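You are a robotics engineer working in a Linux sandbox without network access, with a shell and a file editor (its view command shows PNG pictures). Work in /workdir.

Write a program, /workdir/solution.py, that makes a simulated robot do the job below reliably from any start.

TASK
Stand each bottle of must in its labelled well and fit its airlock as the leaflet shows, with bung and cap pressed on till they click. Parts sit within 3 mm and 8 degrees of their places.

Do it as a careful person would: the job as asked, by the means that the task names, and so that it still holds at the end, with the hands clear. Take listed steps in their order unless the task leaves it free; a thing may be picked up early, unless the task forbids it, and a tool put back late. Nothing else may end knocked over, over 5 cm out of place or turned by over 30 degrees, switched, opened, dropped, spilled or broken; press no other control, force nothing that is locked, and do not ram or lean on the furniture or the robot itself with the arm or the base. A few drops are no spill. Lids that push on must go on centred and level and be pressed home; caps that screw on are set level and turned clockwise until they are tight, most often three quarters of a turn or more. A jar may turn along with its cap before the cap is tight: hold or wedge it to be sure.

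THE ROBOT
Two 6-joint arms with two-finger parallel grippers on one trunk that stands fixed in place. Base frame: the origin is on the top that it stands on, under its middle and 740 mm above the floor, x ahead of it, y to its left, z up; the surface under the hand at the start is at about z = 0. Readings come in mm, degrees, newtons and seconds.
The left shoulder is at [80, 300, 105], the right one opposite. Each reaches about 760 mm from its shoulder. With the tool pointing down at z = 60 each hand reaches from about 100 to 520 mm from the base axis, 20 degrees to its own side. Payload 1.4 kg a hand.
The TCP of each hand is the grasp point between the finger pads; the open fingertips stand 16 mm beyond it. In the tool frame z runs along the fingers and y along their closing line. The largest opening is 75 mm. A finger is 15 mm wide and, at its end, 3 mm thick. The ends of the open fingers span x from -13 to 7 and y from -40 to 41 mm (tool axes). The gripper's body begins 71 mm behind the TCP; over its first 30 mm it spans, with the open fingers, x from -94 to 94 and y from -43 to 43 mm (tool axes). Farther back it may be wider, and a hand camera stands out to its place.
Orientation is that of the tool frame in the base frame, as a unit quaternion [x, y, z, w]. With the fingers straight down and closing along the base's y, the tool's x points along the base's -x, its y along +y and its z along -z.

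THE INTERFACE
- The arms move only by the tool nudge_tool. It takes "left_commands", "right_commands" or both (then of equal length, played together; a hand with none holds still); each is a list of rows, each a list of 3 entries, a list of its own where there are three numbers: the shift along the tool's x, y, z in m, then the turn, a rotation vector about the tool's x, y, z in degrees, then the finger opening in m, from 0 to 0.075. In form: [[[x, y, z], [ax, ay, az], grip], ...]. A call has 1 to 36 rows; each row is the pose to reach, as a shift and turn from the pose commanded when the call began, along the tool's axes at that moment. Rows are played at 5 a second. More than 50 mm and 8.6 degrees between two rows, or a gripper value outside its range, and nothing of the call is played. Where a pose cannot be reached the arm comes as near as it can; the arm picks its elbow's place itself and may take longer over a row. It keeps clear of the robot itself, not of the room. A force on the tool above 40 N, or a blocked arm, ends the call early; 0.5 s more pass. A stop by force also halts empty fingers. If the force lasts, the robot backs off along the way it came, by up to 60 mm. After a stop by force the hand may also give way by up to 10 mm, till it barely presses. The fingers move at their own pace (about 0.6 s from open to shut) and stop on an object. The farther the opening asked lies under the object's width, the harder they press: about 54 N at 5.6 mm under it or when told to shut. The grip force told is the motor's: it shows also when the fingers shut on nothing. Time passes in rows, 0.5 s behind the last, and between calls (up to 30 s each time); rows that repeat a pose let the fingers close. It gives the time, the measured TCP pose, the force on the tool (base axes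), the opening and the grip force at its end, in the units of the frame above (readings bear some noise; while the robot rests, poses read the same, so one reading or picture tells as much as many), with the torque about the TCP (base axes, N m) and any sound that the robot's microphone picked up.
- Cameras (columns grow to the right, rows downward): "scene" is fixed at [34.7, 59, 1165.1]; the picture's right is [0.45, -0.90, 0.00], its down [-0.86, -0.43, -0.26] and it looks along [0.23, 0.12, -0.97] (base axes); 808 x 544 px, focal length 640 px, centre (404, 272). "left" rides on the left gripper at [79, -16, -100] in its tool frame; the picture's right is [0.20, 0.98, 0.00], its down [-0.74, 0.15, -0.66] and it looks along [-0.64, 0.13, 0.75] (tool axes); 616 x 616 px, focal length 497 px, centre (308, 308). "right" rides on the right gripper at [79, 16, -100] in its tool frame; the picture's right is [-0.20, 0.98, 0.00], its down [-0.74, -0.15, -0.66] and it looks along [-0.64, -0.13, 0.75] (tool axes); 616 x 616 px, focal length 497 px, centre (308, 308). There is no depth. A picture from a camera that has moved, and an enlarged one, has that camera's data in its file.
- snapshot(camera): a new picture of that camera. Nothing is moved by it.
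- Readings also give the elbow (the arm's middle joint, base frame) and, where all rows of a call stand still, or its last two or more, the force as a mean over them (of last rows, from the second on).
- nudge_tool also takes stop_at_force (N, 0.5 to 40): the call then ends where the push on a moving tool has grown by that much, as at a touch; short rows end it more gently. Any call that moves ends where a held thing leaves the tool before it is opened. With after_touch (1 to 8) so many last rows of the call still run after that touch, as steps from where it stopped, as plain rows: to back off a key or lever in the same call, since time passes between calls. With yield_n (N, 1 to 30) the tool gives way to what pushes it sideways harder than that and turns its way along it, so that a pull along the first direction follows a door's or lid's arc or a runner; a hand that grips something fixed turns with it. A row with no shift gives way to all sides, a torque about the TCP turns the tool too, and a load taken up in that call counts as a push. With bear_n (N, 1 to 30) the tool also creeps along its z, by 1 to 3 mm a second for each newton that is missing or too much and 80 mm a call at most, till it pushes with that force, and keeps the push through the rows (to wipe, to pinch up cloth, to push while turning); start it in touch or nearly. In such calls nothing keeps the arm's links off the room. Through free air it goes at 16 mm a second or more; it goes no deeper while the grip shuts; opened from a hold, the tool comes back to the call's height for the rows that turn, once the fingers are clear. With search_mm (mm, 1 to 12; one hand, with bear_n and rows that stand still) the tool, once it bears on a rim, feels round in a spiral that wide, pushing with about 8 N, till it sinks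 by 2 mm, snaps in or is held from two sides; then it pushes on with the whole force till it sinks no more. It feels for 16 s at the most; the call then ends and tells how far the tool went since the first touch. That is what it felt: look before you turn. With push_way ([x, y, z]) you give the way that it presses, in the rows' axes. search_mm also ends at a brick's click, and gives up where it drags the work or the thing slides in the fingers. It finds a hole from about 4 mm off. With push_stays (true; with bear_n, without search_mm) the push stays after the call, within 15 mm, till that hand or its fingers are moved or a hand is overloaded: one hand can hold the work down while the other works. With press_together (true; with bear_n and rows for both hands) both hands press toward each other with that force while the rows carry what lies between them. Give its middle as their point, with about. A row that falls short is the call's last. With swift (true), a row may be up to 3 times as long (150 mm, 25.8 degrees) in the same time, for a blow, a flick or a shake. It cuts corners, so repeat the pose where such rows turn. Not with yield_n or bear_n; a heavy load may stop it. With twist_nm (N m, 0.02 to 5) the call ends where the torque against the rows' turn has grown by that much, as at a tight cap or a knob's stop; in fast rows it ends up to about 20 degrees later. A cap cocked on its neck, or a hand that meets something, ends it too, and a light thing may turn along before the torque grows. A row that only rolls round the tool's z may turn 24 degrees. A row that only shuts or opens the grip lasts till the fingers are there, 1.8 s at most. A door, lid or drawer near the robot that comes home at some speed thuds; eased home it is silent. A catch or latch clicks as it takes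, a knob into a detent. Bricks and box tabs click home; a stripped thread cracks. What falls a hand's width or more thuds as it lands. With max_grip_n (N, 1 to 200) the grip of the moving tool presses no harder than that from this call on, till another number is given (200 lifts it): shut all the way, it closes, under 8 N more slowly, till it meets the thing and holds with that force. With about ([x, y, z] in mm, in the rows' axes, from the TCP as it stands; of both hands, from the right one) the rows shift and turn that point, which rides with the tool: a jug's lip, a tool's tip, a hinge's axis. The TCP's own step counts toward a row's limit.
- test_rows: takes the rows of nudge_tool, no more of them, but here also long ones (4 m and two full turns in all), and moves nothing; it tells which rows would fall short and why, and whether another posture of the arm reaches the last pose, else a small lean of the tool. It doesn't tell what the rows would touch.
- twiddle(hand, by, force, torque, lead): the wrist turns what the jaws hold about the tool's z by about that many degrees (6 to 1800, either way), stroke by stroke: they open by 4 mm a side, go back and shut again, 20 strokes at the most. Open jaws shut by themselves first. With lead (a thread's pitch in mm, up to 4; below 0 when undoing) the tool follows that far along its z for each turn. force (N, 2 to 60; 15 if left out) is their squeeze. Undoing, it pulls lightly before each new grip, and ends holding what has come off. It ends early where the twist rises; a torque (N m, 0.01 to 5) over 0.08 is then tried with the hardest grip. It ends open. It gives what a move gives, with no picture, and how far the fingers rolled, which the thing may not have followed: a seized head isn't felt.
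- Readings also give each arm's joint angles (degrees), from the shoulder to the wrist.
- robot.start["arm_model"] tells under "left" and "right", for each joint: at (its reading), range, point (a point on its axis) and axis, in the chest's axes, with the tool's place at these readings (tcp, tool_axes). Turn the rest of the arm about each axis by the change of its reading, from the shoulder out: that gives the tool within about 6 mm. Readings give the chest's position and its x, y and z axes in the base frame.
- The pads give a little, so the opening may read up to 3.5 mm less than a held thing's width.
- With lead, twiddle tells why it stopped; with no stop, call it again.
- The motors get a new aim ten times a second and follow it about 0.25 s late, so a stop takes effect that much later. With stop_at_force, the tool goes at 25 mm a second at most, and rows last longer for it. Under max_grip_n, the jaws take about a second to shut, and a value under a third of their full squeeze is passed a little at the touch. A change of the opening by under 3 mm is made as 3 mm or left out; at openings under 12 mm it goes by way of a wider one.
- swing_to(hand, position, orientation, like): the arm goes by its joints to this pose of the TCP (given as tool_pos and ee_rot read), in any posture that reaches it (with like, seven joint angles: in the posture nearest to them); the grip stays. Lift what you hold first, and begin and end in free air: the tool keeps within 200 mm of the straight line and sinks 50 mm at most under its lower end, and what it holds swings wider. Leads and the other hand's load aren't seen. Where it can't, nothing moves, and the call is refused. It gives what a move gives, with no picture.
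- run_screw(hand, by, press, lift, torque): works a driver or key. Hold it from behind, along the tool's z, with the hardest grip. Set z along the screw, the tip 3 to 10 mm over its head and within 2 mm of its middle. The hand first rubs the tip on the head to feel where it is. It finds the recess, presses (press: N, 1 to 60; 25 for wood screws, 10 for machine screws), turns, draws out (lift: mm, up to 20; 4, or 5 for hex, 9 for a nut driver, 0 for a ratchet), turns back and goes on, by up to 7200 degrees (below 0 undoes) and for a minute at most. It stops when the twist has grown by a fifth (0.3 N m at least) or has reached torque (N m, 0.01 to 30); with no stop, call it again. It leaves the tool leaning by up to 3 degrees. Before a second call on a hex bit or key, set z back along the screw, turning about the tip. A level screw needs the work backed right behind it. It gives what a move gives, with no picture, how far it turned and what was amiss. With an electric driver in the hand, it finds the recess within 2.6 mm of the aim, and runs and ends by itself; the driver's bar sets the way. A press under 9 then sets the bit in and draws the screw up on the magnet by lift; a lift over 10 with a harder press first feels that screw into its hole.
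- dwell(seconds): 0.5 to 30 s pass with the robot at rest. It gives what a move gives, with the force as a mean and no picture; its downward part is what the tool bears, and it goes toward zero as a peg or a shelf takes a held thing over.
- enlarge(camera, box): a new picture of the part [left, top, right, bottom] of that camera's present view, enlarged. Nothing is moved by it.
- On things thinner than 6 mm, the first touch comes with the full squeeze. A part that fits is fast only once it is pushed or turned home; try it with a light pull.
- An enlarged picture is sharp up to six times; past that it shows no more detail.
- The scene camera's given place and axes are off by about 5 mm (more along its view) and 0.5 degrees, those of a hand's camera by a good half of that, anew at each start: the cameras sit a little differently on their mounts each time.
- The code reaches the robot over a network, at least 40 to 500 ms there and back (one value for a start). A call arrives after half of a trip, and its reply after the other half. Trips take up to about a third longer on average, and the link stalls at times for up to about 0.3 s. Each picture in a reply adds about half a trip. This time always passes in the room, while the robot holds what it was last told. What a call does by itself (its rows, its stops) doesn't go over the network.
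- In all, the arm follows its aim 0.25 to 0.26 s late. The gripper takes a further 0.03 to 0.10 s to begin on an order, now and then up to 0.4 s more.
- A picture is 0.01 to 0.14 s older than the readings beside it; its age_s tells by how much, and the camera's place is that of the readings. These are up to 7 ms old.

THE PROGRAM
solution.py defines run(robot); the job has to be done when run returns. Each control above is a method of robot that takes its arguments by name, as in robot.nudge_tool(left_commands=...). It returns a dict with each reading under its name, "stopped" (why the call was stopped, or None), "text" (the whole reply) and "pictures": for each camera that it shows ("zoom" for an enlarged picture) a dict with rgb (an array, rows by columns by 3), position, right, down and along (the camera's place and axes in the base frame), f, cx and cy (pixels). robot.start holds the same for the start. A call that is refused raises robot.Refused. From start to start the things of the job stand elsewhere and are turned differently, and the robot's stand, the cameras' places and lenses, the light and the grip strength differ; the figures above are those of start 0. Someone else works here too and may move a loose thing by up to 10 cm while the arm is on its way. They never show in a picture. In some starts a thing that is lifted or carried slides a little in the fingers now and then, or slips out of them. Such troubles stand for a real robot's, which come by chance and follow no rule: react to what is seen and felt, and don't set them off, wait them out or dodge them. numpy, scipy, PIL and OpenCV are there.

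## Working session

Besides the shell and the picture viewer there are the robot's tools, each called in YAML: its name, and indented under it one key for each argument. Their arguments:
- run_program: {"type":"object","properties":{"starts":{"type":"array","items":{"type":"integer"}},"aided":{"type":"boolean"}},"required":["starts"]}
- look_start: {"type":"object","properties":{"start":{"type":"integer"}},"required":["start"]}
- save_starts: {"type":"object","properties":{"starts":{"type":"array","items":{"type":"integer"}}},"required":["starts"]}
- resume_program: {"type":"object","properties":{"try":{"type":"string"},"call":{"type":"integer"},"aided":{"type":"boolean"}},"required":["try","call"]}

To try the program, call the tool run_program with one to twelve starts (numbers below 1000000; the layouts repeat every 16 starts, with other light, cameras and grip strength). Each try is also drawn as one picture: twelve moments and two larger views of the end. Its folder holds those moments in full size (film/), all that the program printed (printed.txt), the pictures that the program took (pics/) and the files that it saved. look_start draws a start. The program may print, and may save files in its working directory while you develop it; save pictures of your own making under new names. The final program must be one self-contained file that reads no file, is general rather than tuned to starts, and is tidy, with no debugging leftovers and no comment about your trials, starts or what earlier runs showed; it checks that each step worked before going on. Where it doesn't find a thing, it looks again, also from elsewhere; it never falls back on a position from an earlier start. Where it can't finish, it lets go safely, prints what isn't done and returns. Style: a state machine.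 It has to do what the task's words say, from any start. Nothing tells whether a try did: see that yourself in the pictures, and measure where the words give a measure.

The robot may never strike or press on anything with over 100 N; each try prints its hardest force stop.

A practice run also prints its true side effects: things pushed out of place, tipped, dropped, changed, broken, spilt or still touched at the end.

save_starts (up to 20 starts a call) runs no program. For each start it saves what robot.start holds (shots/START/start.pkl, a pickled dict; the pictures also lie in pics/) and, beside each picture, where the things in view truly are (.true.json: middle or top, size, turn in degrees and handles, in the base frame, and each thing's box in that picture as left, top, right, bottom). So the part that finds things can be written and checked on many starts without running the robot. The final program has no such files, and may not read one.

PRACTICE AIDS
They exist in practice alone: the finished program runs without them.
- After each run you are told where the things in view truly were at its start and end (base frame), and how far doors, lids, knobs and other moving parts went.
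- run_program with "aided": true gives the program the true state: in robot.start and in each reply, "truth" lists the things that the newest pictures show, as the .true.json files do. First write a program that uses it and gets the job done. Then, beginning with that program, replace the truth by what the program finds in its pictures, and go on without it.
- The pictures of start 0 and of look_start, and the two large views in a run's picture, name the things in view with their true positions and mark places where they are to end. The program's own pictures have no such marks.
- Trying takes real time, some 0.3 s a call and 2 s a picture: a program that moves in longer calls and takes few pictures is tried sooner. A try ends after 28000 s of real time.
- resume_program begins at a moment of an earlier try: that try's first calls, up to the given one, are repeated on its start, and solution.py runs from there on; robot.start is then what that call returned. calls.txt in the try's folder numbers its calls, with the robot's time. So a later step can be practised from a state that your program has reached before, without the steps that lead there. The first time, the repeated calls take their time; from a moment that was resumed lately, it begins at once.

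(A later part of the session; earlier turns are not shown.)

```bash
cd /workdir; ls; wc -l src/*.py; ls dev; cat src/10_base.py src/20_kin.py src/30_arm.py
```

```text
dev
pics
runs
shots
solution.py
src
start0
v
   120 src/10_base.py
   128 src/20_kin.py
   216 src/30_arm.py
   242 src/40_shapes.py
   377 src/50_vision.py
   203 src/60_cameras.py
   178 src/70_plan.py
    92 src/75_grasp.py
   217 src/77_world.py
   143 src/78_choose.py
   322 src/80_hand.py
   352 src/90_job.py
  2590 total
__pycache__
build.py
cal.py
col1.py
data.py
devlog.py
dims.py
dims2.py
dims3.py
e_survey.py
ed.py
exp.py
f1.py
fake.py
fing.py
fing2.py
fing3.py
fingX.npy
kin.py
last.sh
layouts.json
lg.sh
maps.py
mont.py
off.py
sb.py
sol.py
src_022
sv.py
t1.py
t10.py
t11.py
t12.py
t13.py
t14.py
t15.py
t16.py
t17.py
t18.py
t19.py
t2.py
t20.py
t21.py
t22.py
t23.py
t24.py
t25.py
t26.py
t27.py
t28.py
t29.py
t3.py
t30.py
t30b.py
t31.py
t32.py
t33.py
t4.py
t5.py
t6.py
t7.py
t8.py
t9.py
tones.pkl
trace.py
vis0.py
vw.py
x1.py
x2.py
x3.py
x4.py
x5.py
x_common.py
"""Stand three bottles of must in their labelled wells and fit their airlocks.

The scene camera gives a rough map of the table. Every grasp and every fit is then steered by the
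hand's own camera, which finds the outlines of the known parts. Lengths are in mm; angles are in
degrees unless a helper says otherwise.
"""
import itertools
from contextlib import contextmanager
from dataclasses import dataclass, field, replace

import cv2
import numpy as np
from scipy.ndimage import grey_dilation
from scipy.optimize import least_squares
from scipy.sparse.csgraph import dijkstra
from scipy.spatial.transform import Rotation

UP = np.array([0.0, 0.0, 1.0])


# ---------------------------------------------------------------------------------------------
# Geometry
# ---------------------------------------------------------------------------------------------

def norm(v):
    return np.linalg.norm(v, axis=-1)


def unit(v):
    v = np.asarray(v, float)
    return v / np.maximum(norm(v), 1e-12)[..., None]


def wrap(angle):
    return (angle + 180.0) % 360.0 - 180.0


def heading(v):
    return np.degrees(np.arctan2(v[1], v[0]))


def level(azimuth):
    """The horizontal unit vector with this heading."""
    return np.array([np.cos(np.radians(azimuth)), np.sin(np.radians(azimuth)), 0.0 * azimuth])


def angle_between(a, b):
    return np.degrees(np.arccos(np.clip(unit(a) @ unit(b), -1.0, 1.0)))


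def about(axis, angle):
    """Rotation matrices about the coordinate axis 0, 1 or 2, for one angle or an array of them."""
    c, s = np.cos(np.radians(angle)), np.sin(np.radians(angle))
    i, j = (axis + 1) % 3, (axis + 2) % 3
    rot = np.zeros(np.shape(angle) + (3, 3))
    rot[..., axis, axis] = 1.0
    rot[..., i, i], rot[..., i, j], rot[..., j, i], rot[..., j, j] = c, -s, s, c
    return rot


def turn(vector):
    return Rotation.from_rotvec(vector, degrees=True).as_matrix()


def turn_vector(rot):
    return Rotation.from_matrix(rot).as_rotvec(degrees=True)


def aligning(a, b):
    """The least rotation that takes the direction a to b."""
    axis = np.cross(unit(a), unit(b))
    if norm(axis) < 1e-9:
        axis = np.cross(a, [0.6, 0.8, 0.0])
    return turn(unit(axis) * angle_between(a, b))


@dataclass
class Pose:
    pos: np.ndarray
    rot: np.ndarray = field(default_factory=lambda: np.eye(3))

    @property
    def axis(self):
        return self.rot[:, 2]

    def apply(self, points):
        return np.asarray(points, float) @ self.rot.T + self.pos

    def local(self, points):
        return (np.asarray(points, float) - self.pos) @ self.rot

    def along(self, distance):
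        return self.pos + distance * self.axis

    def inverse(self):
        return Pose(-self.pos @ self.rot, self.rot.T)

    def __matmul__(self, other):
        return Pose(self.apply(other.pos), self.rot @ other.rot)

    def shifted(self, shift):
        return Pose(self.pos + shift, self.rot)

    def turned(self, rot, centre):
        return Pose(centre + rot @ (self.pos - centre), rot @ self.rot)

    def towards(self, other, share):
        return Pose(self.pos + share * (other.pos - self.pos),
                    turn(share * turn_vector(other.rot @ self.rot.T)) @ self.rot)

    def apart(self, other):
        """Distance and angle to another pose."""
        return norm(other.pos - self.pos), norm(turn_vector(other.rot @ self.rot.T))


def tool_rot(azimuth, tilt):
    """Fingers leaning by tilt from straight down towards azimuth, their closing line level."""
    return about(2, azimuth) @ about(1, 180.0 - np.asarray(tilt, float))


# ---------------------------------------------------------------------------------------------
# The robot's kinematics and shape
# ---------------------------------------------------------------------------------------------

SIDE = {"left": 1.0, "right": -1.0}
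OTHER = {"left": "right", "right": "left"}
LIMITS = np.array([[-148, 173], [-88, 118], [2, 175], [-88, 88], [2, 178], [-118, 118]], float)
SHOULDER_OUT, UPPER_ARM, WRIST = 20.0, 264.0, 74.1
FOREARM = np.array([-60.0, 0.0, 245.0])
HAND = np.array([44.0, 0.0, 166.2])
FINGERTIP = np.array([7.0, 0.0, 16.0])
WIDE_OPEN = 75.0
TAUGHT = np.array([0.0, 25.0, 75.0, 80.0, 90.0, 0.0])


def arm_root(hand):
    return np.array([60.0, 300.0 * SIDE[hand], 105.0])


def links(hand, q):
    """Origins and axes of upper arm, forearm, wrist and tool, for joint angles of shape (..., 6)."""
    q, side = np.asarray(q, float), SIDE[hand]
    trunk = about(2, -side * q[..., 0])
    upper = trunk @ about(1, q[..., 1])
    fore = upper @ about(1, q[..., 2])
    wrist = fore @ about(1, q[..., 3])
    tool = wrist @ about(0, -side * (q[..., 4] - 90.0)) @ about(2, -side * q[..., 5])
    shoulder = arm_root(hand) + SHOULDER_OUT * trunk[..., 0]
    elbow = shoulder + UPPER_ARM * upper[..., 2]
    pivot = elbow + fore @ FOREARM
    tcp = pivot + WRIST * wrist[..., 2] + tool @ HAND
    return (shoulder, upper), (elbow, fore), (pivot, wrist), (tcp, tool)


def forward(hand, q):
    return Pose(*links(hand, q)[3])


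def drift(hand, zero):
    """How far joints that lie zero beyond their readings would put the tool off in the posture in which
    its place was taught. The readings make up for this much."""
    return forward(hand, TAUGHT + zero).pos - forward(hand, TAUGHT).pos


def correction(hand, q, zero, bend=0.0):
    """What takes the tool from where it is read to where it is, at the readings q."""
    return forward(hand, q + zero + bend).shifted(-drift(hand, zero)) @ forward(hand, q).inverse()


def inverse(hand, pos, rot):
    """Joint angles for tool poses of any leading shape; NaN where the arm is too short."""
    side = SIDE[hand]
    reach = pos - rot @ HAND - arm_root(hand)
    yaw = np.degrees(np.arctan2(reach[..., 1], reach[..., 0]))
    flat = about(2, -yaw) @ rot
    pitch = np.degrees(np.arctan2(flat[..., 0, 2], flat[..., 2, 2])) % 360.0
    rest = about(1, -pitch) @ flat
    out = norm(reach[..., :2]) - SHOULDER_OUT - WRIST * np.sin(np.radians(pitch))
    high = reach[..., 2] - WRIST * np.cos(np.radians(pitch))
    fore = norm(FOREARM)
    cosine = (out ** 2 + high ** 2 - UPPER_ARM ** 2 - fore ** 2) / (2 * UPPER_ARM * fore)
    bend = np.arccos(np.where(abs(cosine) <= 1, cosine, np.nan))
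    shoulder = np.degrees(np.arctan2(out, high)
                          - np.arctan2(fore * np.sin(bend), UPPER_ARM + fore * np.cos(bend)))
    elbow = np.degrees(bend + np.arctan2(-FOREARM[0], FOREARM[2]))
    return np.stack([-side * yaw, shoulder, elbow, pitch - shoulder - elbow,
                     90.0 - side * np.degrees(np.arctan2(-rest[..., 1, 2], rest[..., 2, 2])),
                     -side * np.degrees(np.arctan2(-rest[..., 0, 1], rest[..., 0, 0]))], -1)


def joint_room(q):
    """Degrees left to the nearest joint limit; a nearly straight elbow counts as a limit."""
    room = np.minimum(q - LIMITS[:, 0], LIMITS[:, 1] - q).min(-1)
    return np.nan_to_num(np.minimum(room, (q[..., 2] - 26.0) / 2), nan=-99.0)


def wrist_offset(hand, q):
    """How far ahead of the arm's first axis its wrist lies; the arm is hard to steer near zero."""
    pivot, wrist = links(hand, q)[2]
    ahead = about(2, -SIDE[hand] * q[..., 0])[..., 0]
    return ((pivot + WRIST * wrist[..., 2] - arm_root(hand)) * ahead).sum(-1)


def jacobian(hand, q):
    """Shift (mm) and turn (degrees) of the tool for one degree of each joint."""
    here = forward(hand, q)
    pos, rot = links(hand, q + 0.01 * np.eye(6))[3]
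    return np.hstack([pos - here.pos, turn_vector(rot @ here.rot.T)]).T / 0.01


def beads(start, end, count):
    """A row of balls (x, y, z, radius) from one ball to another."""
    return np.linspace(np.array(start, float), np.array(end, float), count)


def hand_balls(hand, opening):
    """Balls that cover gripper and camera, in tool axes; the fingers' come first."""
    balls = []
    for sign in (1, -1):
        y = opening / 2
        finger = np.vstack([beads([-1, y + 1.5, 11, 5], [-1, y + 4, -8, 8], 4),
                            beads([-6, y + 8, -20, 11], [-10, y + 22, -54, 19], 3),
                            beads([-17, y + 4, -6, 7], [-48, y + 13, -38, 14], 4),
                            beads([-42, y + 24, -60, 19], [-84, y + 22, -63, 20], 2)])
        balls.append(finger * [1, sign, 1, 1])
    balls += [beads([x, -36, -80, 20], [x, 36, -80, 20], 4) for x in (-10, -44, -78)]
    side = -16 * SIDE[hand]
    balls += [beads([-44, 0, -110, 33], [-44, 0, -166, 35], 3), [[-80, 0, -102, 22]],
              beads([5, side / 4, -112, 9], [58, side, -108, 9], 4), [[83, side, -105, 20]]]
    return np.vstack(balls)


FINGER_BALLS = 26
ARM_BALLS = (beads([0, 0, 60, 40], [0, 0, 264, 48], 6),
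             np.vstack([[[-35, 0, 15, 50], [-72, -26, 0, 36], [-72, 26, 0, 36]],
                        beads([-60, 0, 55, 40], [-60, 0, 245, 42], 6)]),
             np.array([[-38, 0, 74, 38], [-78, 0, 74, 38], [0, 0, 35, 40]], float))


def body_balls(hand, q, tool_balls):
    """Centres (..., n, 3) and radii (n) of the balls of a hand, followed by those of its arm."""
    frames = links(hand, q)
    groups = list(zip((frames[3],) + frames[:3], (tool_balls,) + ARM_BALLS))
    centres = [origin[..., None, :] + balls[:, :3] @ np.swapaxes(axes, -1, -2)
               for (origin, axes), balls in groups]
    return np.concatenate(centres, -2), np.concatenate([balls[:, 3] for _, balls in groups])


# ---------------------------------------------------------------------------------------------
# Moving the arms
# ---------------------------------------------------------------------------------------------

class Setback(Exception):
    """A step did not work out; the job looks again and takes it up anew."""


class NoWay(Setback):
    """No route was found; nothing has moved."""


class Link:
    """The robot's controls, with the latest readings kept."""

    def __init__(self, robot):
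        self.robot = robot
        self.readings = robot.start
        self.clicks = 0

    def call(self, control, **arguments):
        try:
            reply = getattr(self.robot, control)(**arguments)
        except self.robot.Refused as refusal:
            raise Setback(f"{control} was refused: {refusal}") from refusal
        if "left_tool_pos" in reply:
            self.readings = reply
        self.clicks += any(sound in str(reply.get("heard")) for sound in ("snap", "click"))
        return reply

    def picture(self, camera, box=None):
        if box is None:
            return self.call("snapshot", camera=camera)["pictures"][camera]
        return self.call("enlarge", camera=camera, box=[int(b) for b in box])["pictures"]["zoom"]


class Arm:
    """One arm. Its joints lie a constant angle (zero) off their readings. They also stop short of their
    aim by friction and hang off it under load; both are learnt from the readings and added to the commands."""

    FRICTION = np.array([0.4, 0.8, 0.65, 0.9, 0.55, 0.7])
    SCATTER = np.array([0.1, 0.2, 0.28, 0.15, 0.1, 0.1])
    STIFFNESS = np.array([80.0, 80.0, 80.0, 10.0, 10.0, 10.0]) * 1000 * np.radians(1) ** 2
    ROWS = 36

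    def __init__(self, link, hand):
        self.link, self.hand = link, hand
        self.aim = self.read_pose
        self.grip = WIDE_OPEN
        self.zero, self.sag = np.zeros(6), np.zeros(6)
        self.weight, self.lever = 0.0, np.zeros(3)
        self.friction = self.FRICTION.copy()
        self.doubt = np.tile(np.diag([0.5, 0.04]), (6, 1, 1))

    def reading(self, name):
        return self.link.readings[f"{self.hand}_{name}"]

    @property
    def read_pose(self):
        return Pose(np.array(self.reading("tool_pos")), Rotation.from_quat(self.reading("ee_rot")).as_matrix())

    @property
    def read_joints(self):
        coarse = np.delete(self.reading("joint angles"), 2)
        fine = self.solve(self.read_pose)
        return fine if np.all(abs(fine - coarse) < 0.4) else coarse

    @property
    def pose(self):
        return correction(self.hand, self.read_joints, self.zero) @ self.read_pose

    @property
    def joints(self):
        q = self.solve(self.pose)
        return q if np.isfinite(q).all() else self.read_joints + self.zero

    @property
    def opening(self):
        return self.reading("opening")

    def solve(self, pose):
        return inverse(self.hand, pose.pos, pose.rot)

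    def as_read(self, q):
        """The readings that go with true joint angles."""
        return self.solve(forward(self.hand, q).shifted(drift(self.hand, self.zero))) - self.zero

    def slack(self, q):
        return np.minimum(joint_room(q), joint_room(self.as_read(q)))

    def wrist_room(self, q):
        return np.nan_to_num(np.minimum(wrist_offset(self.hand, q), wrist_offset(self.hand, self.as_read(q))))

    def usable(self, q, slack=3.0):
        return (self.slack(q) > slack) & (self.wrist_room(q) > 48)

    def rows(self, start, poses):
        steps = [start.inverse() @ pose for pose in poses]
        return {f"{self.hand}_commands":
                [[(step.pos / 1000).tolist(), turn_vector(step.rot).tolist(), self.grip / 1000] for step in steps]}

    def play(self, poses, **options):
        """Commands the poses in turn; raises if the arm is stopped short of the last."""
        path, last = [], self.aim
        for pose in poses:
            distance, angle = last.apart(pose)
            count = int(max(distance / 45, angle / 8)) + 1
            path += [last.towards(pose, (k + 1) / count) for k in range(count)]
            last = pose
        for first in range(0, len(path), self.ROWS):
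            chunk = path[first:first + self.ROWS]
            reply = self.link.call("nudge_tool", **self.rows(self.aim, chunk), **options)
            self.aim = chunk[-1]
            if reply["stopped"] or "out of reach" in reply["text"]:
                self.aim = self.command(self.joints)
                self.doubt[:, 0, 0] += 2.0
                if "blocked" not in str(reply["stopped"]) or self.read_pose.apart(path[-1])[0] > 20:
                    raise Setback(f"the {self.hand} arm was stopped: {reply['stopped'] or 'out of reach'}")
                return

    def hold(self, rows=3, **options):
        self.play([self.aim] * rows, **options)

    def set_grip(self, opening, **options):
        self.grip = float(np.clip(opening, 0.0, WIDE_OPEN))
        self.hold(2, **options)

    def carry(self, weight):
        """Bears this weight (N) from the next command on."""
        self.doubt[1:4, 0, 0] += 0.2 * abs(weight - self.weight)
        self.weight = weight

    def give(self, q, force):
        """How far the joints yield to a force on the thing in the hand."""
        slopes = jacobian(self.hand, q)
        moment = np.cross(forward(self.hand, q).rot @ self.lever, force)
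        return (force @ slopes[:3] + moment @ np.radians(slopes[3:])) / self.STIFFNESS

    def command(self, q, resistance=0.0):
        """The pose to ask for so that the joints rest at q while the thing in the hand meets a resistance (N)."""
        aim = self.as_read(q) - self.sag - self.give(q, resistance - self.weight * UP)
        if np.isnan(aim).any():
            raise Setback(f"the {self.hand} arm cannot reach there")
        return forward(self.hand, np.clip(aim, *LIMITS.T))

    def follow(self, path, free=True):
        """Takes the joints through the rows of path, each pushed past its friction.
        free: nothing is touched on the way, so that the miss at its end may be learnt from."""
        path = np.asarray(path)
        start = self.joints
        steps = np.diff(np.vstack([start, path]), axis=0)
        ways = np.zeros_like(steps)
        for k, step in enumerate(steps):
            ways[k] = np.where(abs(step) > 0.02, np.sign(step), ways[k - 1] if k else 0.0)
        ways *= abs(path - start).max(0) > 0.06
        aims = list(path + ways * self.friction)
        aims += [aims[-1]] * 3 + [path[-1]]
        self.play([self.command(q) for q in aims])
        if free:
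            self.learn(ways[-1], self.joints - path[-1], abs(steps).sum(0).max())

    def learn(self, ways, miss, travel):
        """A Kalman step on each moved joint's sag and friction."""
        self.doubt += np.diag([0.002 + min(0.02 * travel, 0.5) ** 2, 0.001])
        for j in np.flatnonzero(ways):
            sense = np.array([1.0, -ways[j]])
            gain = self.doubt[j] @ sense / (sense @ self.doubt[j] @ sense + self.SCATTER[j] ** 2)
            change = gain * np.clip(miss[j], -4.0, 4.0)
            self.sag[j] = np.clip(self.sag[j] + change[0], -8.0, 8.0)
            self.friction[j] = np.clip(self.friction[j] + change[1], 0.1, 2.5)
            self.doubt[j] -= np.outer(gain, sense @ self.doubt[j])

    def line(self, goal, step=12.0):
        """Joint rows for a straight move of the tool that eases in and out."""
        here = self.pose
        distance, angle = here.apart(goal)
        count = int(1.3 * max(distance / step, 4 * angle / step)) + 1
        shares = 0.5 - 0.5 * np.cos(np.pi * np.arange(1, count + 1) / count)
        path = np.array([self.solve(here.towards(goal, share)) for share in shares])
        if self.slack(path).min() < min(self.slack(self.joints), 0.0) - 3.0:
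            raise Setback(f"the {self.hand} arm cannot reach along that line")
        return path

    def glide(self, goal, step=12.0, free=True):
        self.follow(self.line(goal, step), free)

    def trim(self, point, goal, free=True):
        """Brings a point of the tool closer to goal. Each joint that moves adds its own scatter, so as
        few of them move as will do."""
        weights = np.array([1.0, 1.0, 0.35, 0.4, 0.4, 0.2])
        for _ in range(3):
            q, tool = self.joints, self.pose
            slopes = jacobian(self.hand, q)
            slopes[:3] += np.cross(np.radians(slopes[3:]).T, tool.rot @ point).T
            slopes, miss = weights[:, None] * slopes, weights * np.append(goal - tool.apply(point), np.zeros(3))
            best, change = miss @ miss - 0.15, None
            for size in (1, 2, 3):
                for moved in map(list, itertools.combinations(range(5), size)):
                    step = np.zeros(6)
                    step[moved] = np.linalg.lstsq(slopes[:, moved], miss, rcond=None)[0]
                    left = np.square(slopes @ step - miss).sum() + np.square(slopes[:, moved] * self.SCATTER[moved]).sum() / 2
                    if left < best and self.slack(q + step) > -0.5:
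                        best, change = left, step
            if change is None:
                return
            self.follow([q + change], free)

    def bear(self, q, resistance=0.0):
        self.play([self.command(q, resistance)] * 4)

    def stroke(self, q, way, force):
        """One push with this force (N) against a resistance from way, which builds up and eases off again."""
        ramp = list(np.linspace(8.0, force, int((force - 8) / 3.2) + 2))
        self.play([self.command(q, share * way) for share in ramp + [force] * 4 + ramp[::-1] + ramp[:1]])
```

```bash
cd /workdir; cat src/40_shapes.py src/50_vision.py
```

```text
# ---------------------------------------------------------------------------------------------
# What the things look like
# ---------------------------------------------------------------------------------------------

# A colour is a list of boxes in (lightness, redness, yellowness): logarithms of ratios to the
# colour of the table, which cancels the light and the camera's cast.
COLOURS = {
    "red": [((-1.6, 1.0), (0.28, 2.0), (-0.35, 0.45))],
    "scarlet": [((-0.3, 1.0), (0.25, 2.0), (-0.35, -0.01))],
    "orange": [((-0.4, 1.0), (0.28, 0.85), (0.01, 0.35))],
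    "blue": [((-1.2, 1.0), (-1.2, -0.38), (-0.9, -0.32))],
    "white": [((0.08, 1.5), (-0.32, -0.075), (-0.3, -0.04))],
    "grey": [((-0.8, 1.5), (-0.32, -0.075), (-0.3, -0.04))],
    "wood": [((0.15, 0.95), (-0.07, 0.08), (0.085, 0.26))],
    "plum": [((-1.5, -0.4), (0.08, 0.6), (-0.5, -0.02))],
    "grape": [((-1.3, 0.1), (-0.5, -0.09), (0.15, 1.3))],
    "quince": [((-1.2, 0.1), (-0.03, 0.22), (0.28, 1.6))],
    "plum foam": [((-0.45, 0.8), (-0.2, -0.05), (-0.13, 0.035))],
    "grape foam": [((-0.5, 0.8), (-0.4, -0.14), (0.04, 0.4))],
    "quince foam": [((-0.4, 0.8), (-0.135, -0.03), (0.08, 0.4))],
    "table": [((-0.5, 0.35), (-0.06, 0.06), (-0.07, 0.075))],
}
DOTS = {"plum": ((0.15, 2.0), (-2.0, 0.08)), "grape": ((-2.0, -0.07), (0.2, 3.0)), "quince": ((0.07, 0.7), (0.35, 3.0))}
SOFTNESS = np.array([0.2, 0.04, 0.04])


def arc(radius, z, first=-165, last=165, count=12):
    """Points on a level circle; the angle 0 lies along x."""
    angles = np.radians(np.linspace(first, last, count))
    return np.stack([radius * np.cos(angles), radius * np.sin(angles), np.full(count, float(z))], -1)


def rim(radius, low, high, margin):
    """Points just outside (or inside) the silhouette of an upright cylinder that is seen from -x."""
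    r = radius + margin
    return np.vstack([arc(r, high + margin / 2, -90, 90, 9), arc(r, low - margin / 2, 90, 270, 9),
                      arc(r, (low + high) / 2, -90, 90, 2)])


def lattice(xs, ys, zs):
    return np.array(list(itertools.product(xs, ys, zs)), float)


class Lathe:
    """A turned solid about z. Its profile (radius, z) runs from the axis at the foot to that at the top."""

    def __init__(self, profile):
        self.profile = np.array(profile, float)
        steps = np.diff(self.profile, axis=0)
        self.lengths = norm(steps)
        self.facing = unit(np.stack([steps[:, 1], -steps[:, 0]], -1))
        self.radius, self.top = self.profile.max(0)
        self.pivot = self.top / 2
        section = np.zeros((int(self.top * 10) + 5, int(self.radius * 10) + 5), np.uint8)
        cv2.fillPoly(section, [np.round(self.profile * 10 + [0, 2]).astype(np.int32)], 1)
        self.section = cv2.erode(section, np.ones((3, 3), np.uint8)) > 0

    def blocks(self, points, ways):
        """Whether the rays from these points run into the solid."""
        reach = np.arange(0.5, 2.6 * self.radius, max(0.5, self.radius / 30))
        spots = points[:, None] + ways[:, None] * reach[:, None]
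        rows = np.clip(np.round(spots[..., 2] * 10 + 2).astype(int), 0, self.section.shape[0] - 1)
        columns = np.minimum(np.round(norm(spots[..., :2]) * 10).astype(int), self.section.shape[1] - 1)
        return self.section[rows, columns].any(1)

    def outline(self, eye, step):
        """Points and tangents of the edges that show from eye: limbs, rims and creases."""
        off, side = max(norm(eye[:2]), 1e-6), heading(eye)
        parts = []
        for k, ((r, z), (out, up)) in enumerate(zip(self.profile, self.facing)):
            if k and r > 0.5:
                angles = np.linspace(-180, 180, max(8, int(6.3 * r / step)), endpoint=False)
                both = self.facing[k - 1:k + 1]
                seen = both[:, :1] * (off * np.cos(np.radians(angles)) - r) + both[:, 1:] * (eye[2] - z) > 0
                bend = np.linalg.det(both)
                shown = ((seen[0] ^ seen[1]) & (bend > 0)) | (seen.all(0) & (abs(bend) > 0.45))
                normal = unit(both.sum(0))
                local = np.array([[r, 0, z], [0, 1, 0], [normal[0], 0, normal[1]]])
                parts.append(local @ about(2, angles[shown] + side).swapaxes(1, 2))
            if out > 0.05 and self.lengths[k] > 1.5 and abs(r - up * (eye[2] - z) / out) < off:
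                angle = np.degrees(np.arccos((r - up * (eye[2] - z) / out) / off))
                count = max(1, int(self.lengths[k] / step))
                local = np.tile([[r, 0, z], [-up, 0, out], [out, 0, up]], (count, 1, 1))
                local[:, 0] += local[:, 1] * self.lengths[k] * (np.arange(count)[:, None] + 0.5) / count
                parts += [local @ about(2, side + sign * angle).T for sign in (1, -1)]
        points, tangents, normals = np.concatenate(parts).swapaxes(0, 1)
        free = ~self.blocks(points + 0.1 * normals, unit(eye - points))
        return points[free], tangents[free]

    def hulls(self):
        """Convex clouds of points that together make up the silhouette."""
        return [np.vstack([arc(r0, z0, count=16), arc(r1, z1, count=16)])
                for (r0, z0), (r1, z1) in zip(self.profile, self.profile[1:]) if z1 > z0]


class Clear:
    """Turned solids that show through one another."""

    def __init__(self, *solids):
        self.solids = solids
        self.radius, self.top = solids[0].radius, solids[0].top
        self.pivot = 0.75 * self.top
        self.hulls = solids[0].hulls

    def outline(self, eye, step):
        return [np.vstack(part) for part in zip(*(solid.outline(eye, step) for solid in self.solids))]


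class Squeezed:
    """A turned solid that is pressed to a share of its width along y."""

    def __init__(self, solid, share):
        self.solid, self.scale = solid, np.array([1.0, share, 1.0])
        self.radius, self.top, self.pivot = solid.radius, solid.top, solid.pivot

    def outline(self, eye, step):
        return [part * self.scale for part in self.solid.outline(eye / self.scale, step)]

    def hulls(self):
        return [cloud * self.scale for cloud in self.solid.hulls()]


class Portion:
    """The edges of a turned solid that lie above a height and outside a radius."""

    def __init__(self, solid, above=0.0, outside=0.0):
        self.solid, self.above, self.outside = solid, above, outside
        self.radius, self.top, self.pivot = solid.radius, solid.top, (above + solid.top) / 2
        self.hulls = solid.hulls

    def outline(self, eye, step):
        points, tangents = self.solid.outline(eye, step)
        kept = (points[:, 2] >= self.above) & (norm(points[:, :2]) >= self.outside)
        return points[kept], tangents[kept]


class Block:
    """A box on the table, long along x, with round wells in its top."""

    def __init__(self, size, wells=(), well_radius=0.0):
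        self.size, self.wells, self.well_radius = np.array(size, float), wells, well_radius
        self.radius, self.top = norm(self.size[:2]) / 2, self.size[2]
        self.pivot = self.top

    def outline(self, eye, step):
        half, middle = self.size / 2, self.top / 2 * UP
        points, tangents = [], []
        for along, first, second in np.eye(3)[[[0, 1, 2], [1, 2, 0], [2, 0, 1]]]:
            for a, b in itertools.product((first, -first), (second, -second)):
                centre = middle + (a + b) * half
                if max(a @ (eye - centre), b @ (eye - centre)) > 0 and (a + b)[2] >= 0:
                    spread = np.arange(step - along @ half, along @ half, 2 * step)
                    points.append(centre + spread[:, None] * along)
                    tangents.append(np.tile(along, (len(spread), 1)))
        for x in self.wells:
            circle = arc(1.0, 0.0, -177, 177, int(6.3 * self.well_radius / step))
            points.append(circle * self.well_radius + [x, 0, self.top])
            tangents.append(np.cross(UP, circle))
        return np.vstack(points), np.vstack(tangents)

    def hulls(self):
        x, y = self.size[:2] / 2
        return [lattice((-x, x), (-y, y), (0, self.top))]


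BUNG = Lathe([(0, 0), (11.2, 0), (11.6, 16), (16, 16), (16, 27), (15, 28), (6.5, 28), (5, 26.5), (5, 8), (0, 8)])
CUP = Lathe([(0, 0), (4.6, 0), (4.6, 20.5), (17.2, 20.5), (17.2, 54.9), (16.2, 55.9), (14, 55.9), (14, 24),
             (4.6, 24), (4.6, 62.8), (3.4, 64), (0, 64)])
BELL = Lathe([(0, 0), (9.5, 0), (9.5, 31.6), (8, 33.1), (0, 33.1)])
CAP = Lathe([(0, 0), (20.6, 0), (20.6, 22.5), (19.1, 24), (0, 24)])
BOTTLE = Clear(Lathe([(0, 0), (28, 0), (30, 3), (30, 86), (28.4, 95), (23.4, 103), (18.4, 113), (15.5, 121),
                      (15.5, 133.5), (16.55, 133.5), (16.55, 142), (13.3, 142), (13.3, 100), (0, 100)]),
               Lathe([(0, 4), (27.4, 4), (27.4, 88.3), (25.55, 92.3), (25.35, 92.3), (24.35, 97.5), (0, 97.5)]))
WELLS, WELL_FLOOR = (-96.0, 0.0, 96.0), 10.0
HOLDER = Block((288, 96, 38), WELLS, 32.5)
RACK = Block((202, 52, 8))
EASEL = Block((420, 193, 265))
FLAVOURS = ("plum", "grape", "quince")


def easel_face(across, up):
    """Points on the leaflet, which leans back; up runs from 0 at its foot to 1 at its top."""
    return np.array([[x, -96.5 + 150 * u, 265 * u] for x in across for u in up])


def label(well, side):
    """Points on the dot and on the paper of a well's label, if it is on the holder's side y = side * 48."""
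    dot = lattice(28.5 + np.array([-3, 0, 3]), [48], (15.5, 18.5, 21.5))
    return [points * [side, side, 1] + [well, 0, 0] for points in (dot, lattice(range(-34, 20, 6), [48], (8.5, 28.5)))]


def bottle_probes(flavour):
    return [(arc(18, 96.5, -110, 110, 10), f"{flavour} foam", 0.5),
            (np.vstack([arc(25, z, 115, 245, 5) for z in (12, 24, 72, 84)]), flavour, 0.5),
            (rim(30, 0, 90, 5), f"{flavour} foam", -0.5), (rim(30, 0, 90, 5), flavour, -0.5)]


@dataclass(frozen=True, eq=False)
class Kind:
    """Probes are (points, colour, weight). Those of a round thing are given as seen from -x."""
    name: str
    shape: object
    count: int
    probes: list
    yaws: tuple = ()
    rest: Pose = field(default_factory=lambda: Pose(np.zeros(3)))


KINDS = {kind.name: kind for kind in [
    Kind("leaflet", EASEL, 1,
         [(easel_face(range(-195, 196, 39), (0.04, 0.25, 0.5, 0.75, 0.96)), "white", 1.0),
          (np.vstack([easel_face(range(-195, 196, 26), (-0.05, 1.05)),
                      easel_face((-224, 224), np.linspace(0, 1, 10))]), "white", -1.0)], tuple(range(-120, -59, 4))),
    Kind("holder", HOLDER, 1,
         [(np.vstack([lattice(range(-135, 136, 30), (-41, 41), [38]), lattice((-137, -48, 48, 137), (-20, 0, 20), [38])]),
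           "wood", 1.0),
          (np.vstack([lattice(range(-135, 136, 30), (-56, 56), [38]), lattice((-152, 152), range(-40, 41, 20), [38])]),
           "wood", -1.0)], tuple(range(0, 180, 4))),
    Kind("rack", RACK, 1,
         [(lattice(range(-95, 96, 19), (-19, 19), [8]), "wood", 1.0),
          (np.vstack([lattice(range(-95, 96, 19), (-35, 35), [8]), lattice((-110, 110), range(-20, 21, 10), [8])]),
           "wood", -1.0)], tuple(range(0, 180, 6))),
    *[Kind(flavour, BOTTLE, 1, bottle_probes(flavour)) for flavour in FLAVOURS],
    Kind("bung", BUNG, 3, [(arc(11, 28), "orange", 0.6), (rim(16, 16, 28, -3), "red", 0.4),
                           (rim(16, 6, 28, 3), "red", -1.0)]),
    Kind("cup", CUP, 3, [(arc(15.4, 55.9, count=16), "white", 0.6), (rim(17.2, 20.5, 55.9, -3), "grey", 0.4),
                         (arc(10, 55.9), "white", -0.3), (rim(17.2, 20.5, 55.9, 3.5), "grey", -1.0)]),
    Kind("bell", BELL, 3, [(rim(9.5, 0, 33, -3), "blue", 1.0), (rim(9.5, 0, 33, 3), "blue", -1.0)]),
    Kind("cap", CAP, 3, [(np.vstack([arc(6, 24, count=4), arc(15, 24)]), "scarlet", 0.6),
                         (rim(20.6, 0, 24, -3), "red", 0.4), (rim(20.6, 0, 24, 3), "red", -1.0)]),
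]}
LYING = {kind.name: kind for kind in [
    Kind("cup", CUP, 3,
         [(lattice((-7, 0, 7, 14, 20), (-8, 0, 8), [28]), "white", 0.75),
          (lattice((-29, -25, -21), [0], [17.2]), "grey", 0.25),
          (np.vstack([lattice((-7, 6, 19), (-24, 24), [17.2]), lattice((-28, 36), (-12, 12), [17.2]),
                      lattice([41], [0], [17.2])]), "grey", -1.6)],
         tuple(range(0, 360, 10)), Pose(np.array([-32.0, 0.0, 17.2]), about(1, 90.0))),
]}
PART_KINDS = [KINDS[name] for name in ("bung", "cup", "bell", "cap")] + list(LYING.values())


# ---------------------------------------------------------------------------------------------
# Finding things in pictures
# ---------------------------------------------------------------------------------------------

def camera_pose(picture):
    u, _, vt = np.linalg.svd(np.array([picture["right"], picture["down"], picture["along"]], float).T)
    return Pose(np.array(picture["position"], float), u @ vt)


def optics(picture):
    """Focal length, centre and size."""
    return picture["f"], (picture["cx"] - 0.5, picture["cy"] - 0.5), picture["rgb"].shape[1::-1]


def tone(rgb, reference):
    """Lightness, redness and yellowness against a reference colour."""
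    logs = np.log((rgb + 10) / (reference + 10)).astype(np.float32)
    return logs @ np.array([[1 / 3, 1, 0], [1 / 3, -1, 1], [1 / 3, 0, -1]], np.float32)


class Lens:
    """A pinhole camera: its pose, focal length, centre and picture size."""

    def __init__(self, eye, focal, centre, size):
        self.eye, self.focal, self.centre, self.size = eye, focal, np.array(centre), np.array(size)

    def project(self, points):
        local = self.eye.local(points)
        return self.centre + self.focal * local[..., :2] / np.maximum(local[..., 2:], 1e-3)

    def scale(self, point):
        """Pixels for each mm at a point."""
        return self.focal / max(self.eye.local(point)[2], 1.0)

    def inside(self, pixels, margin=2):
        return ((pixels >= margin) & (pixels <= self.size - 1 - margin)).all(-1)


class View(Lens):
    """A picture, with a mask of the parts of it that are hidden by something in front.
    doubt: how far (mm, degrees) a thing may lie from the place on the table at which it shows."""

    def __init__(self, picture, camera=None, told=None, joints=None):
        """told: the camera's pose as the readings have it; joints: the readings of the arm that carries it."""
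        self.camera, self.told, self.joints = camera, told or camera_pose(picture), joints
        super().__init__(camera.corrected(self, camera.error) if camera else self.told, *optics(picture))
        self.rgb = cv2.GaussianBlur(picture["rgb"].astype(np.float32), (0, 0), 0.8)
        self.hidden = np.zeros(self.rgb.shape[:2], np.uint8)
        self.close = joints is not None
        self.doubt = np.array([10, 10, 8, 3, 3, 8] if self.close else [8, 8, 0.5, 0.3, 0.3, 8])
        self.maps, self.found = {}, []

    @contextmanager
    def masking(self):
        """What is hidden within this block shows again after it."""
        hidden = self.hidden.copy()
        try:
            yield
        finally:
            self.hidden = hidden

    def covers(self, points):
< truncated lines 305-320 >
... of points, widened by margin (mm)."""
        for cloud in hulls:
            cloud = cloud[self.eye.local(cloud)[:, 2] > 15]
            if len(cloud) > 2:
                hull = cv2.convexHull(np.clip(self.project(cloud), -9999, 9999).round().astype(np.int32))
                cv2.fillConvexPoly(self.hidden, hull, 1)
                width = int(2 * margin * self.scale(cloud.mean(0)))
                cv2.polylines(self.hidden, [hull], True, 1, min(max(width, 1), 200))

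    def hide_balls(self, balls, margin):
        for ball in balls:
            if self.eye.local(ball[:3])[2] > 60:
                cv2.circle(self.hidden, self.project(ball[:3]).astype(int).tolist(),
                           int(1.1 * (ball[3] + margin) * self.scale(ball[:3])), 1, -1)

    def table_colour(self):
        for side in (400, 700):
            pixels = self.project(lattice(range(100, 560, 10), range(-side, side + 1, 10), [0]))
            pixels = pixels[self.shows(pixels)]
            if len(pixels) > 150:
                return np.median(self.lookup(self.rgb, pixels), 0)
        return np.median(self.rgb.reshape(-1, 3), 0)

    def likeness(self, colour):
        """How well each pixel matches a colour, from 0 to 1."""
        if not self.maps:
            self.maps["tone"] = cv2.split(tone(self.rgb, self.table_colour()))
        if colour not in self.maps:
            depths = [np.min([np.minimum(channel - low, high - channel) / np.float32(soft)
                              for channel, (low, high), soft in zip(self.maps["tone"], box, SOFTNESS)], 0)
                      for box in COLOURS[colour]]
            self.maps[colour] = np.clip(np.max(depths, 0) + 0.5, 0, 1)
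        return self.maps[colour]

    def ridges(self, pixels, normals, reach):
        """The contrast of the edges met from -reach to reach pixels along each normal, and where they lie."""
        steps = np.arange(-reach - 2.0, reach + 3.0)
        sideways = normals[:, ::-1] * [-1, 1]
        profile = 0.0
        for side in (-1.5, 1.5, 0.0):
            spots = ((pixels + side * sideways)[:, None] + normals[:, None] * steps[:, None]).astype(np.float32)
            profile = profile + cv2.remap(self.rgb, spots, None, cv2.INTER_LINEAR, borderMode=cv2.BORDER_REPLICATE) / 3
        slope = norm(profile[:, 2:] - profile[:, :-2]) / 2
        before, here, after = slope[:, :-2], slope[:, 1:-1], slope[:, 2:]
        contrast = here / (profile[:, 2:-2].mean(2) + 40) * ((here >= before) & (here > after))
        bend = np.minimum(before - 2 * here + after, -1e-6)
        return contrast * self.shows(spots[:, 2:-2]), steps[2:-2] + np.clip(0.5 * (before - after) / bend, -0.5, 0.5)

    def edges(self, pixels, normals, reach):
        """Offset along each normal to the best edge within about reach pixels, and its contrast."""
        contrast, offsets = self.ridges(pixels, normals, int(reach) + 2)
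        best = (np.sqrt(np.minimum(contrast, 0.2)) * np.exp(-0.5 * (offsets / reach) ** 2)).argmax(1)
        return offsets[np.arange(len(best)), best], contrast[np.arange(len(best)), best]


def rating(view, probes, origins, yaws, whole=True):
    """How well the colours fit a thing at each of these places; whole marks it down as far as it is out of sight."""
    if len(origins) * len(probes[0][0]) > 100000:
        parts = zip(np.array_split(origins, 8), np.array_split(yaws, 8))
        return np.concatenate([rating(view, probes, *part, whole) for part in parts])
    turns = about(2, yaws).swapaxes(1, 2)
    score, sight = 0.0, 1.0
    for points, colour, weight in probes:
        pixels = view.project(origins[:, None] + points @ turns)
        shown = view.shows(pixels)
        total = (view.lookup(view.likeness(colour), pixels) * shown).sum(1)
        score = score + weight * (total + (0.0 if weight > 0 else 0.5)) / (shown.sum(1) + 0.5)
        if weight > 0 and whole:
            sight = np.minimum(sight, shown.mean(1))
    return score * np.clip(2.5 * sight - 0.8, 0, 1)


def spaced(points, step):
    return points[(np.round(points[:, :2]) % step == 0).all(1)]


def scan(view, kind, origins, least=0.3, most=6):
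    """The best places among origins for a thing of this kind, as (score, pose)."""
    points, colour, _ = kind.probes[0]
    if kind.yaws:
        origins = spaced(origins, 6)
        middle = view.project(origins + points.mean(0)[2] * UP)
        width = int(0.4 * kind.shape.radius * view.scale(origins.mean(0))) + 1 if len(origins) else 1
        nearby = cv2.blur(view.likeness(colour) * (view.hidden == 0), (width, width))
        origins = origins[view.inside(middle) & (view.lookup(nearby, middle) > 0.15)]
        origins, yaws = np.repeat(origins, len(kind.yaws), 0), np.tile(kind.yaws, len(origins))
    else:
        yaws = heading((origins - view.eye.pos).T)
    for count in (3, 9):
        kept = rating(view, [(points[::max(1, len(points) // count)], colour, 1.0)], origins, yaws, False) > 0.25
        origins, yaws = origins[kept], yaws[kept]
    score = rating(view, kind.probes, origins, yaws)
    found = []
    while len(found) < most and len(score) and score.max() > least:
        best = score.argmax()
        found.append((score[best], Pose(origins[best], about(2, yaws[best]))))
        score[norm(origins - origins[best]) < 1.6 * kind.shape.radius] = 0.0
    return found


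@dataclass
class Fit:
    """A fitted pose; support is the share of its outline in sight that lies on edges."""
    pose: Pose
    support: float
    sight: float


def traced(view, shape, pose, step):
    """The outline of a shape in a view: its points, their pixels and the normals in the picture."""
    points, tangents = shape.outline(pose.local(view.eye.pos), step)
    pixels = view.project(pose.apply(points))
    along = unit(view.project(pose.apply(points + 0.1 * tangents)) - pixels)
    return pose.apply(points), pixels, along[:, ::-1] * [1, -1]


class Trace:
    """The part of a shape's outline that is in sight, and how it moves across its normals (pixels)
    for each mm and degree that the shape moves."""

    def __init__(self, view, shape, pose, spacing):
        self.pose, self.centre = pose, pose.along(shape.pivot)
        self.scale = view.scale(self.centre)
        points, pixels, normals = traced(view, shape, pose, max(spacing / self.scale, shape.radius / 25))
        shown = view.shows(pixels)
        self.sight, self.count = shown.mean(), shown.sum()
        points, self.pixels, self.normals = points[shown], pixels[shown], normals[shown]
        outward = ((self.pixels - view.centre) * self.normals).sum(1, keepdims=True)
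        pull = np.hstack([view.focal * self.normals, -outward]) / view.eye.local(points)[:, 2:] @ view.eye.rot.T
        self.slopes = np.hstack([pull, np.radians(np.cross(points - self.centre, pull))])

    def since(self, start):
        return np.concatenate([self.centre - (start @ self.pose.inverse()).apply(self.centre),
                               turn_vector(self.pose.rot @ start.rot.T)])

    def moved(self, change):
        return self.pose.turned(turn(change[3:]), self.centre).shifted(change[:3])


def fit(view, shape, pose, doubt, reaches=(3.0, 2.0, 1.2, 0.8, 0.5, 0.4), prior=None):
    """Pulls a shape's outline onto the edges. doubt: how far it may lie (mm, degrees) from prior."""
    prior, stiffness = prior or pose, np.diag(1 / np.square(doubt))
    for reach in reaches:
        trace = Trace(view, shape, pose, 2.5)
        if trace.count < 12:
            return Fit(pose, 0.0, trace.sight)
        width = max(reach * trace.scale, 2.0)
        offsets, contrast = view.edges(trace.pixels, trace.normals, width)
        change, noise, slopes = np.zeros(6), width / 4, trace.slopes
        for _ in range(5):
            miss = offsets - slopes @ change
            weights = np.clip(contrast / 0.03, 0, 1) ** 2 / (1 + (miss / noise) ** 2) / (3 * noise) ** 2
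            change = np.linalg.solve(slopes.T * weights @ slopes + stiffness,
                                     slopes.T @ (weights * offsets) - stiffness @ trace.since(prior))
        pose = trace.moved(change)
    met = abs(offsets - slopes @ change) < max(1.0, 0.2 * trace.scale)
    return Fit(pose, np.mean(met & (contrast > 0.015)), trace.sight)


def anneal(view, shape, pose, doubt):
    """The pose within doubt whose outline meets most edges, found by a cooling swarm of guesses."""
    trace = Trace(view, shape, pose, 6.0)
    if trace.count < 12:
        return pose
    random = np.random.default_rng(0)
    doubt, slopes = np.array(doubt, np.float32), trace.slopes.astype(np.float32)
    scatter = np.sqrt(np.square(slopes * doubt).sum(1).mean())
    reach = int(min(3 * scatter + 3, 120))
    contrast, _ = view.ridges(trace.pixels, trace.normals, reach)
    strength = np.clip((contrast - 0.008) / 0.04, 0, 1).astype(np.float32) ** 0.7
    rows = np.arange(trace.count) * strength.shape[1] + reach
    swarm = random.standard_normal((4000, 6), np.float32) * doubt
    for blur in np.geomspace(max(scatter / 4, 1.5), max(0.15 * trace.scale, 0.8), 6):
        near = np.arange(-int(2.5 * blur), int(2.5 * blur) + 1)
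        soft = np.exp(grey_dilation(np.log(strength + 1e-4), structure=-0.5 * (near[None] / blur) ** 2))
        score = soft.ravel()[rows + np.clip(np.rint(swarm @ slopes.T), -reach, reach).astype(int)].mean(1)
        score -= 0.006 * np.square(swarm / doubt).sum(1)
        elite = swarm[np.argsort(-score)[:60]]
        spread = np.linalg.cholesky(np.linalg.inv(slopes.T @ slopes / trace.count * 8 / blur ** 2 + np.diag(4 / doubt ** 2)))
        swarm = np.vstack([elite, np.repeat(elite, 20, 0) + random.standard_normal((1200, 6)) @ spread.T]).astype(np.float32)
    return trace.moved(elite[0].astype(float))


@dataclass(eq=False)
class Thing:
    """blur: how well (mm) its place is known; overhead: whether the scene camera has made it out."""
    name: str
    pose: Pose
    quality: float = 1.0
    blur: float = 0.0
    overhead: bool = False

    @property
    def shape(self):
        return KINDS[self.name].shape

    @property
    def middle(self):
        return self.pose.along(self.shape.top / 2)

    @property
    def lying(self):
        return self.pose.axis[2] < 0.7

    def hulls(self):
        return [self.pose.apply(cloud) for cloud in self.shape.hulls()]


def judged(view, kind, place):
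    """The thing at a place that a scan found, rated by its colours, its edges and the table round it."""
    pose = place @ kind.rest
    quality = rating(view, kind.probes, place.pos[None], np.array([heading(place.rot[:, 0])]))[0]
    if kind.shape is not EASEL and quality > 0.2:
        result = fit(view, kind.shape, pose, view.doubt)
        ground = view.project(pose.along(kind.shape.top / 2) * [1, 1, 0] + arc(kind.shape.radius + 22, 0, count=24))
        table = view.lookup(view.likeness("table"), ground)[view.shows(ground)]
        quality *= min(0.2 + result.support, 1.0) * min(0.3 + 2.5 * table.sum() / (len(table) + 1), 1.0)
        quality *= 0.6 + 0.4 * len(table) / len(ground)
        pose = result.pose
    return Thing(kind.name, pose, quality)


def detect(view, kinds, origins, least=0.3):
    """The things of these kinds in a view, best first. Each hides its pixels from those that follow."""
    options = [(judged(view, kind, place), kind, place) for kind in kinds for _, place in scan(view, kind, origins)]
    things = []
    with view.masking():
        for thing, kind, place in sorted(options, key=lambda option: -option[0].quality):
            if things and thing.quality > least / 2:
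                thing = judged(view, kind, place)
            if thing.quality > least:
                things.append(thing)
                view.hide(thing.hulls(), 1.5)
    return things


def likely_shifts(view, shape, pose, spread, count):
    """The shifts across the line of sight, up to spread (mm), that lay most of an outline on edges."""
    scale = view.scale(pose.along(shape.pivot))
    _, pixels, normals = traced(view, shape, pose, max(5 / scale, shape.radius / 20))
    step = spread * scale / 12
    shifts = lattice(np.arange(-12, 13), np.arange(-12, 13), [0])[:, :2] * step
    soft = cv2.GaussianBlur(view.rgb, (0, 0), 0.5 * step)
    spots = pixels + shifts[:, None]
    inner, outer = (view.lookup(soft, spots + way * max(step, 1.5) * normals) for way in (-1, 1))
    shown = view.shows(spots)
    contrast = np.minimum(norm(inner - outer) / ((inner + outer).mean(-1) / 2 + 40), 0.3) ** 0.5
    score = (contrast * shown).sum(1) / (shown.sum(1) + 0.1 * len(pixels) + 1)
    score *= 1 - 0.15 * (norm(shifts) / (spread * scale)) ** 2
    for _ in range(count):
        shift = shifts[score.argmax()]
        score[norm(shifts - shift) < 4 * step] = 0.0
        yield view.eye.rot[:, :2] @ shift / scale


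def locate(view, shape, pose, spread, lean=2.0):
    """Fits a shape that lies within about spread (mm) and lean (degrees) of pose."""
    local = min(spread / 2, 0.12 * shape.radius + 1)
    starts = [pose]
    if spread > 2 * local:
        starts += [pose.shifted(shift) for shift in likely_shifts(view, shape, pose, spread, 4)]
    results = []
    for start in starts:
        for share in (1.0, 0.5):
            start = anneal(view, shape, start, share * np.repeat([local, lean], 3))
        results.append(fit(view, shape, start, np.repeat([spread, lean], 3), (1.0, 0.7, 0.5, 0.4, 0.3), pose))
    return max(results, key=lambda result: result.support * min(result.sight / 0.2, 1.0)
               - 0.03 * (norm(result.pose.along(shape.pivot) - pose.along(shape.pivot)) / spread) ** 2)


def track(view, shape, pose, spread=4.0, lean=1.5):
    """Fits a shape that should lie close to pose, but may have slid."""
    near, far = (locate(view, shape, pose, scale * spread, scale * lean) for scale in (1, 3))
    return far if far.support > near.support + 0.06 else near


def flavour_of(view, pose):
    """The must whose colours fit the bottle at pose best."""
    yaw = np.array([heading(pose.pos - view.eye.pos)])
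    foot = pose.along(90) - 90 * UP
    return max(FLAVOURS, key=lambda flavour: rating(view, KINDS[flavour].probes[:2], foot[None], yaw, False)[0])


def read_labels(view, holder):
    """The wells by flavour, as far as the dots on their labels show."""
    eye = holder.local(view.eye.pos) - 18 * UP
    side, wells = np.sign(eye[1]), {}
    for well in WELLS:
        dot, paper = (view.project(holder.apply(points)) for points in label(well, side))
        if abs(eye[1]) - 48 < 0.25 * norm(eye) or not view.shows(dot).all() or view.shows(paper).mean() < 0.4:
            continue
        shade = tone(*(np.median(view.lookup(view.rgb, pixels[view.shows(pixels)]), 0) for pixels in (dot, paper)))
        for flavour, box in DOTS.items():
            if shade[0] < -0.15 and all(low < value < high for value, (low, high) in zip(shade[1:], box)):
                if flavour in wells:
                    return {}
                wells[flavour] = well
    return wells
```

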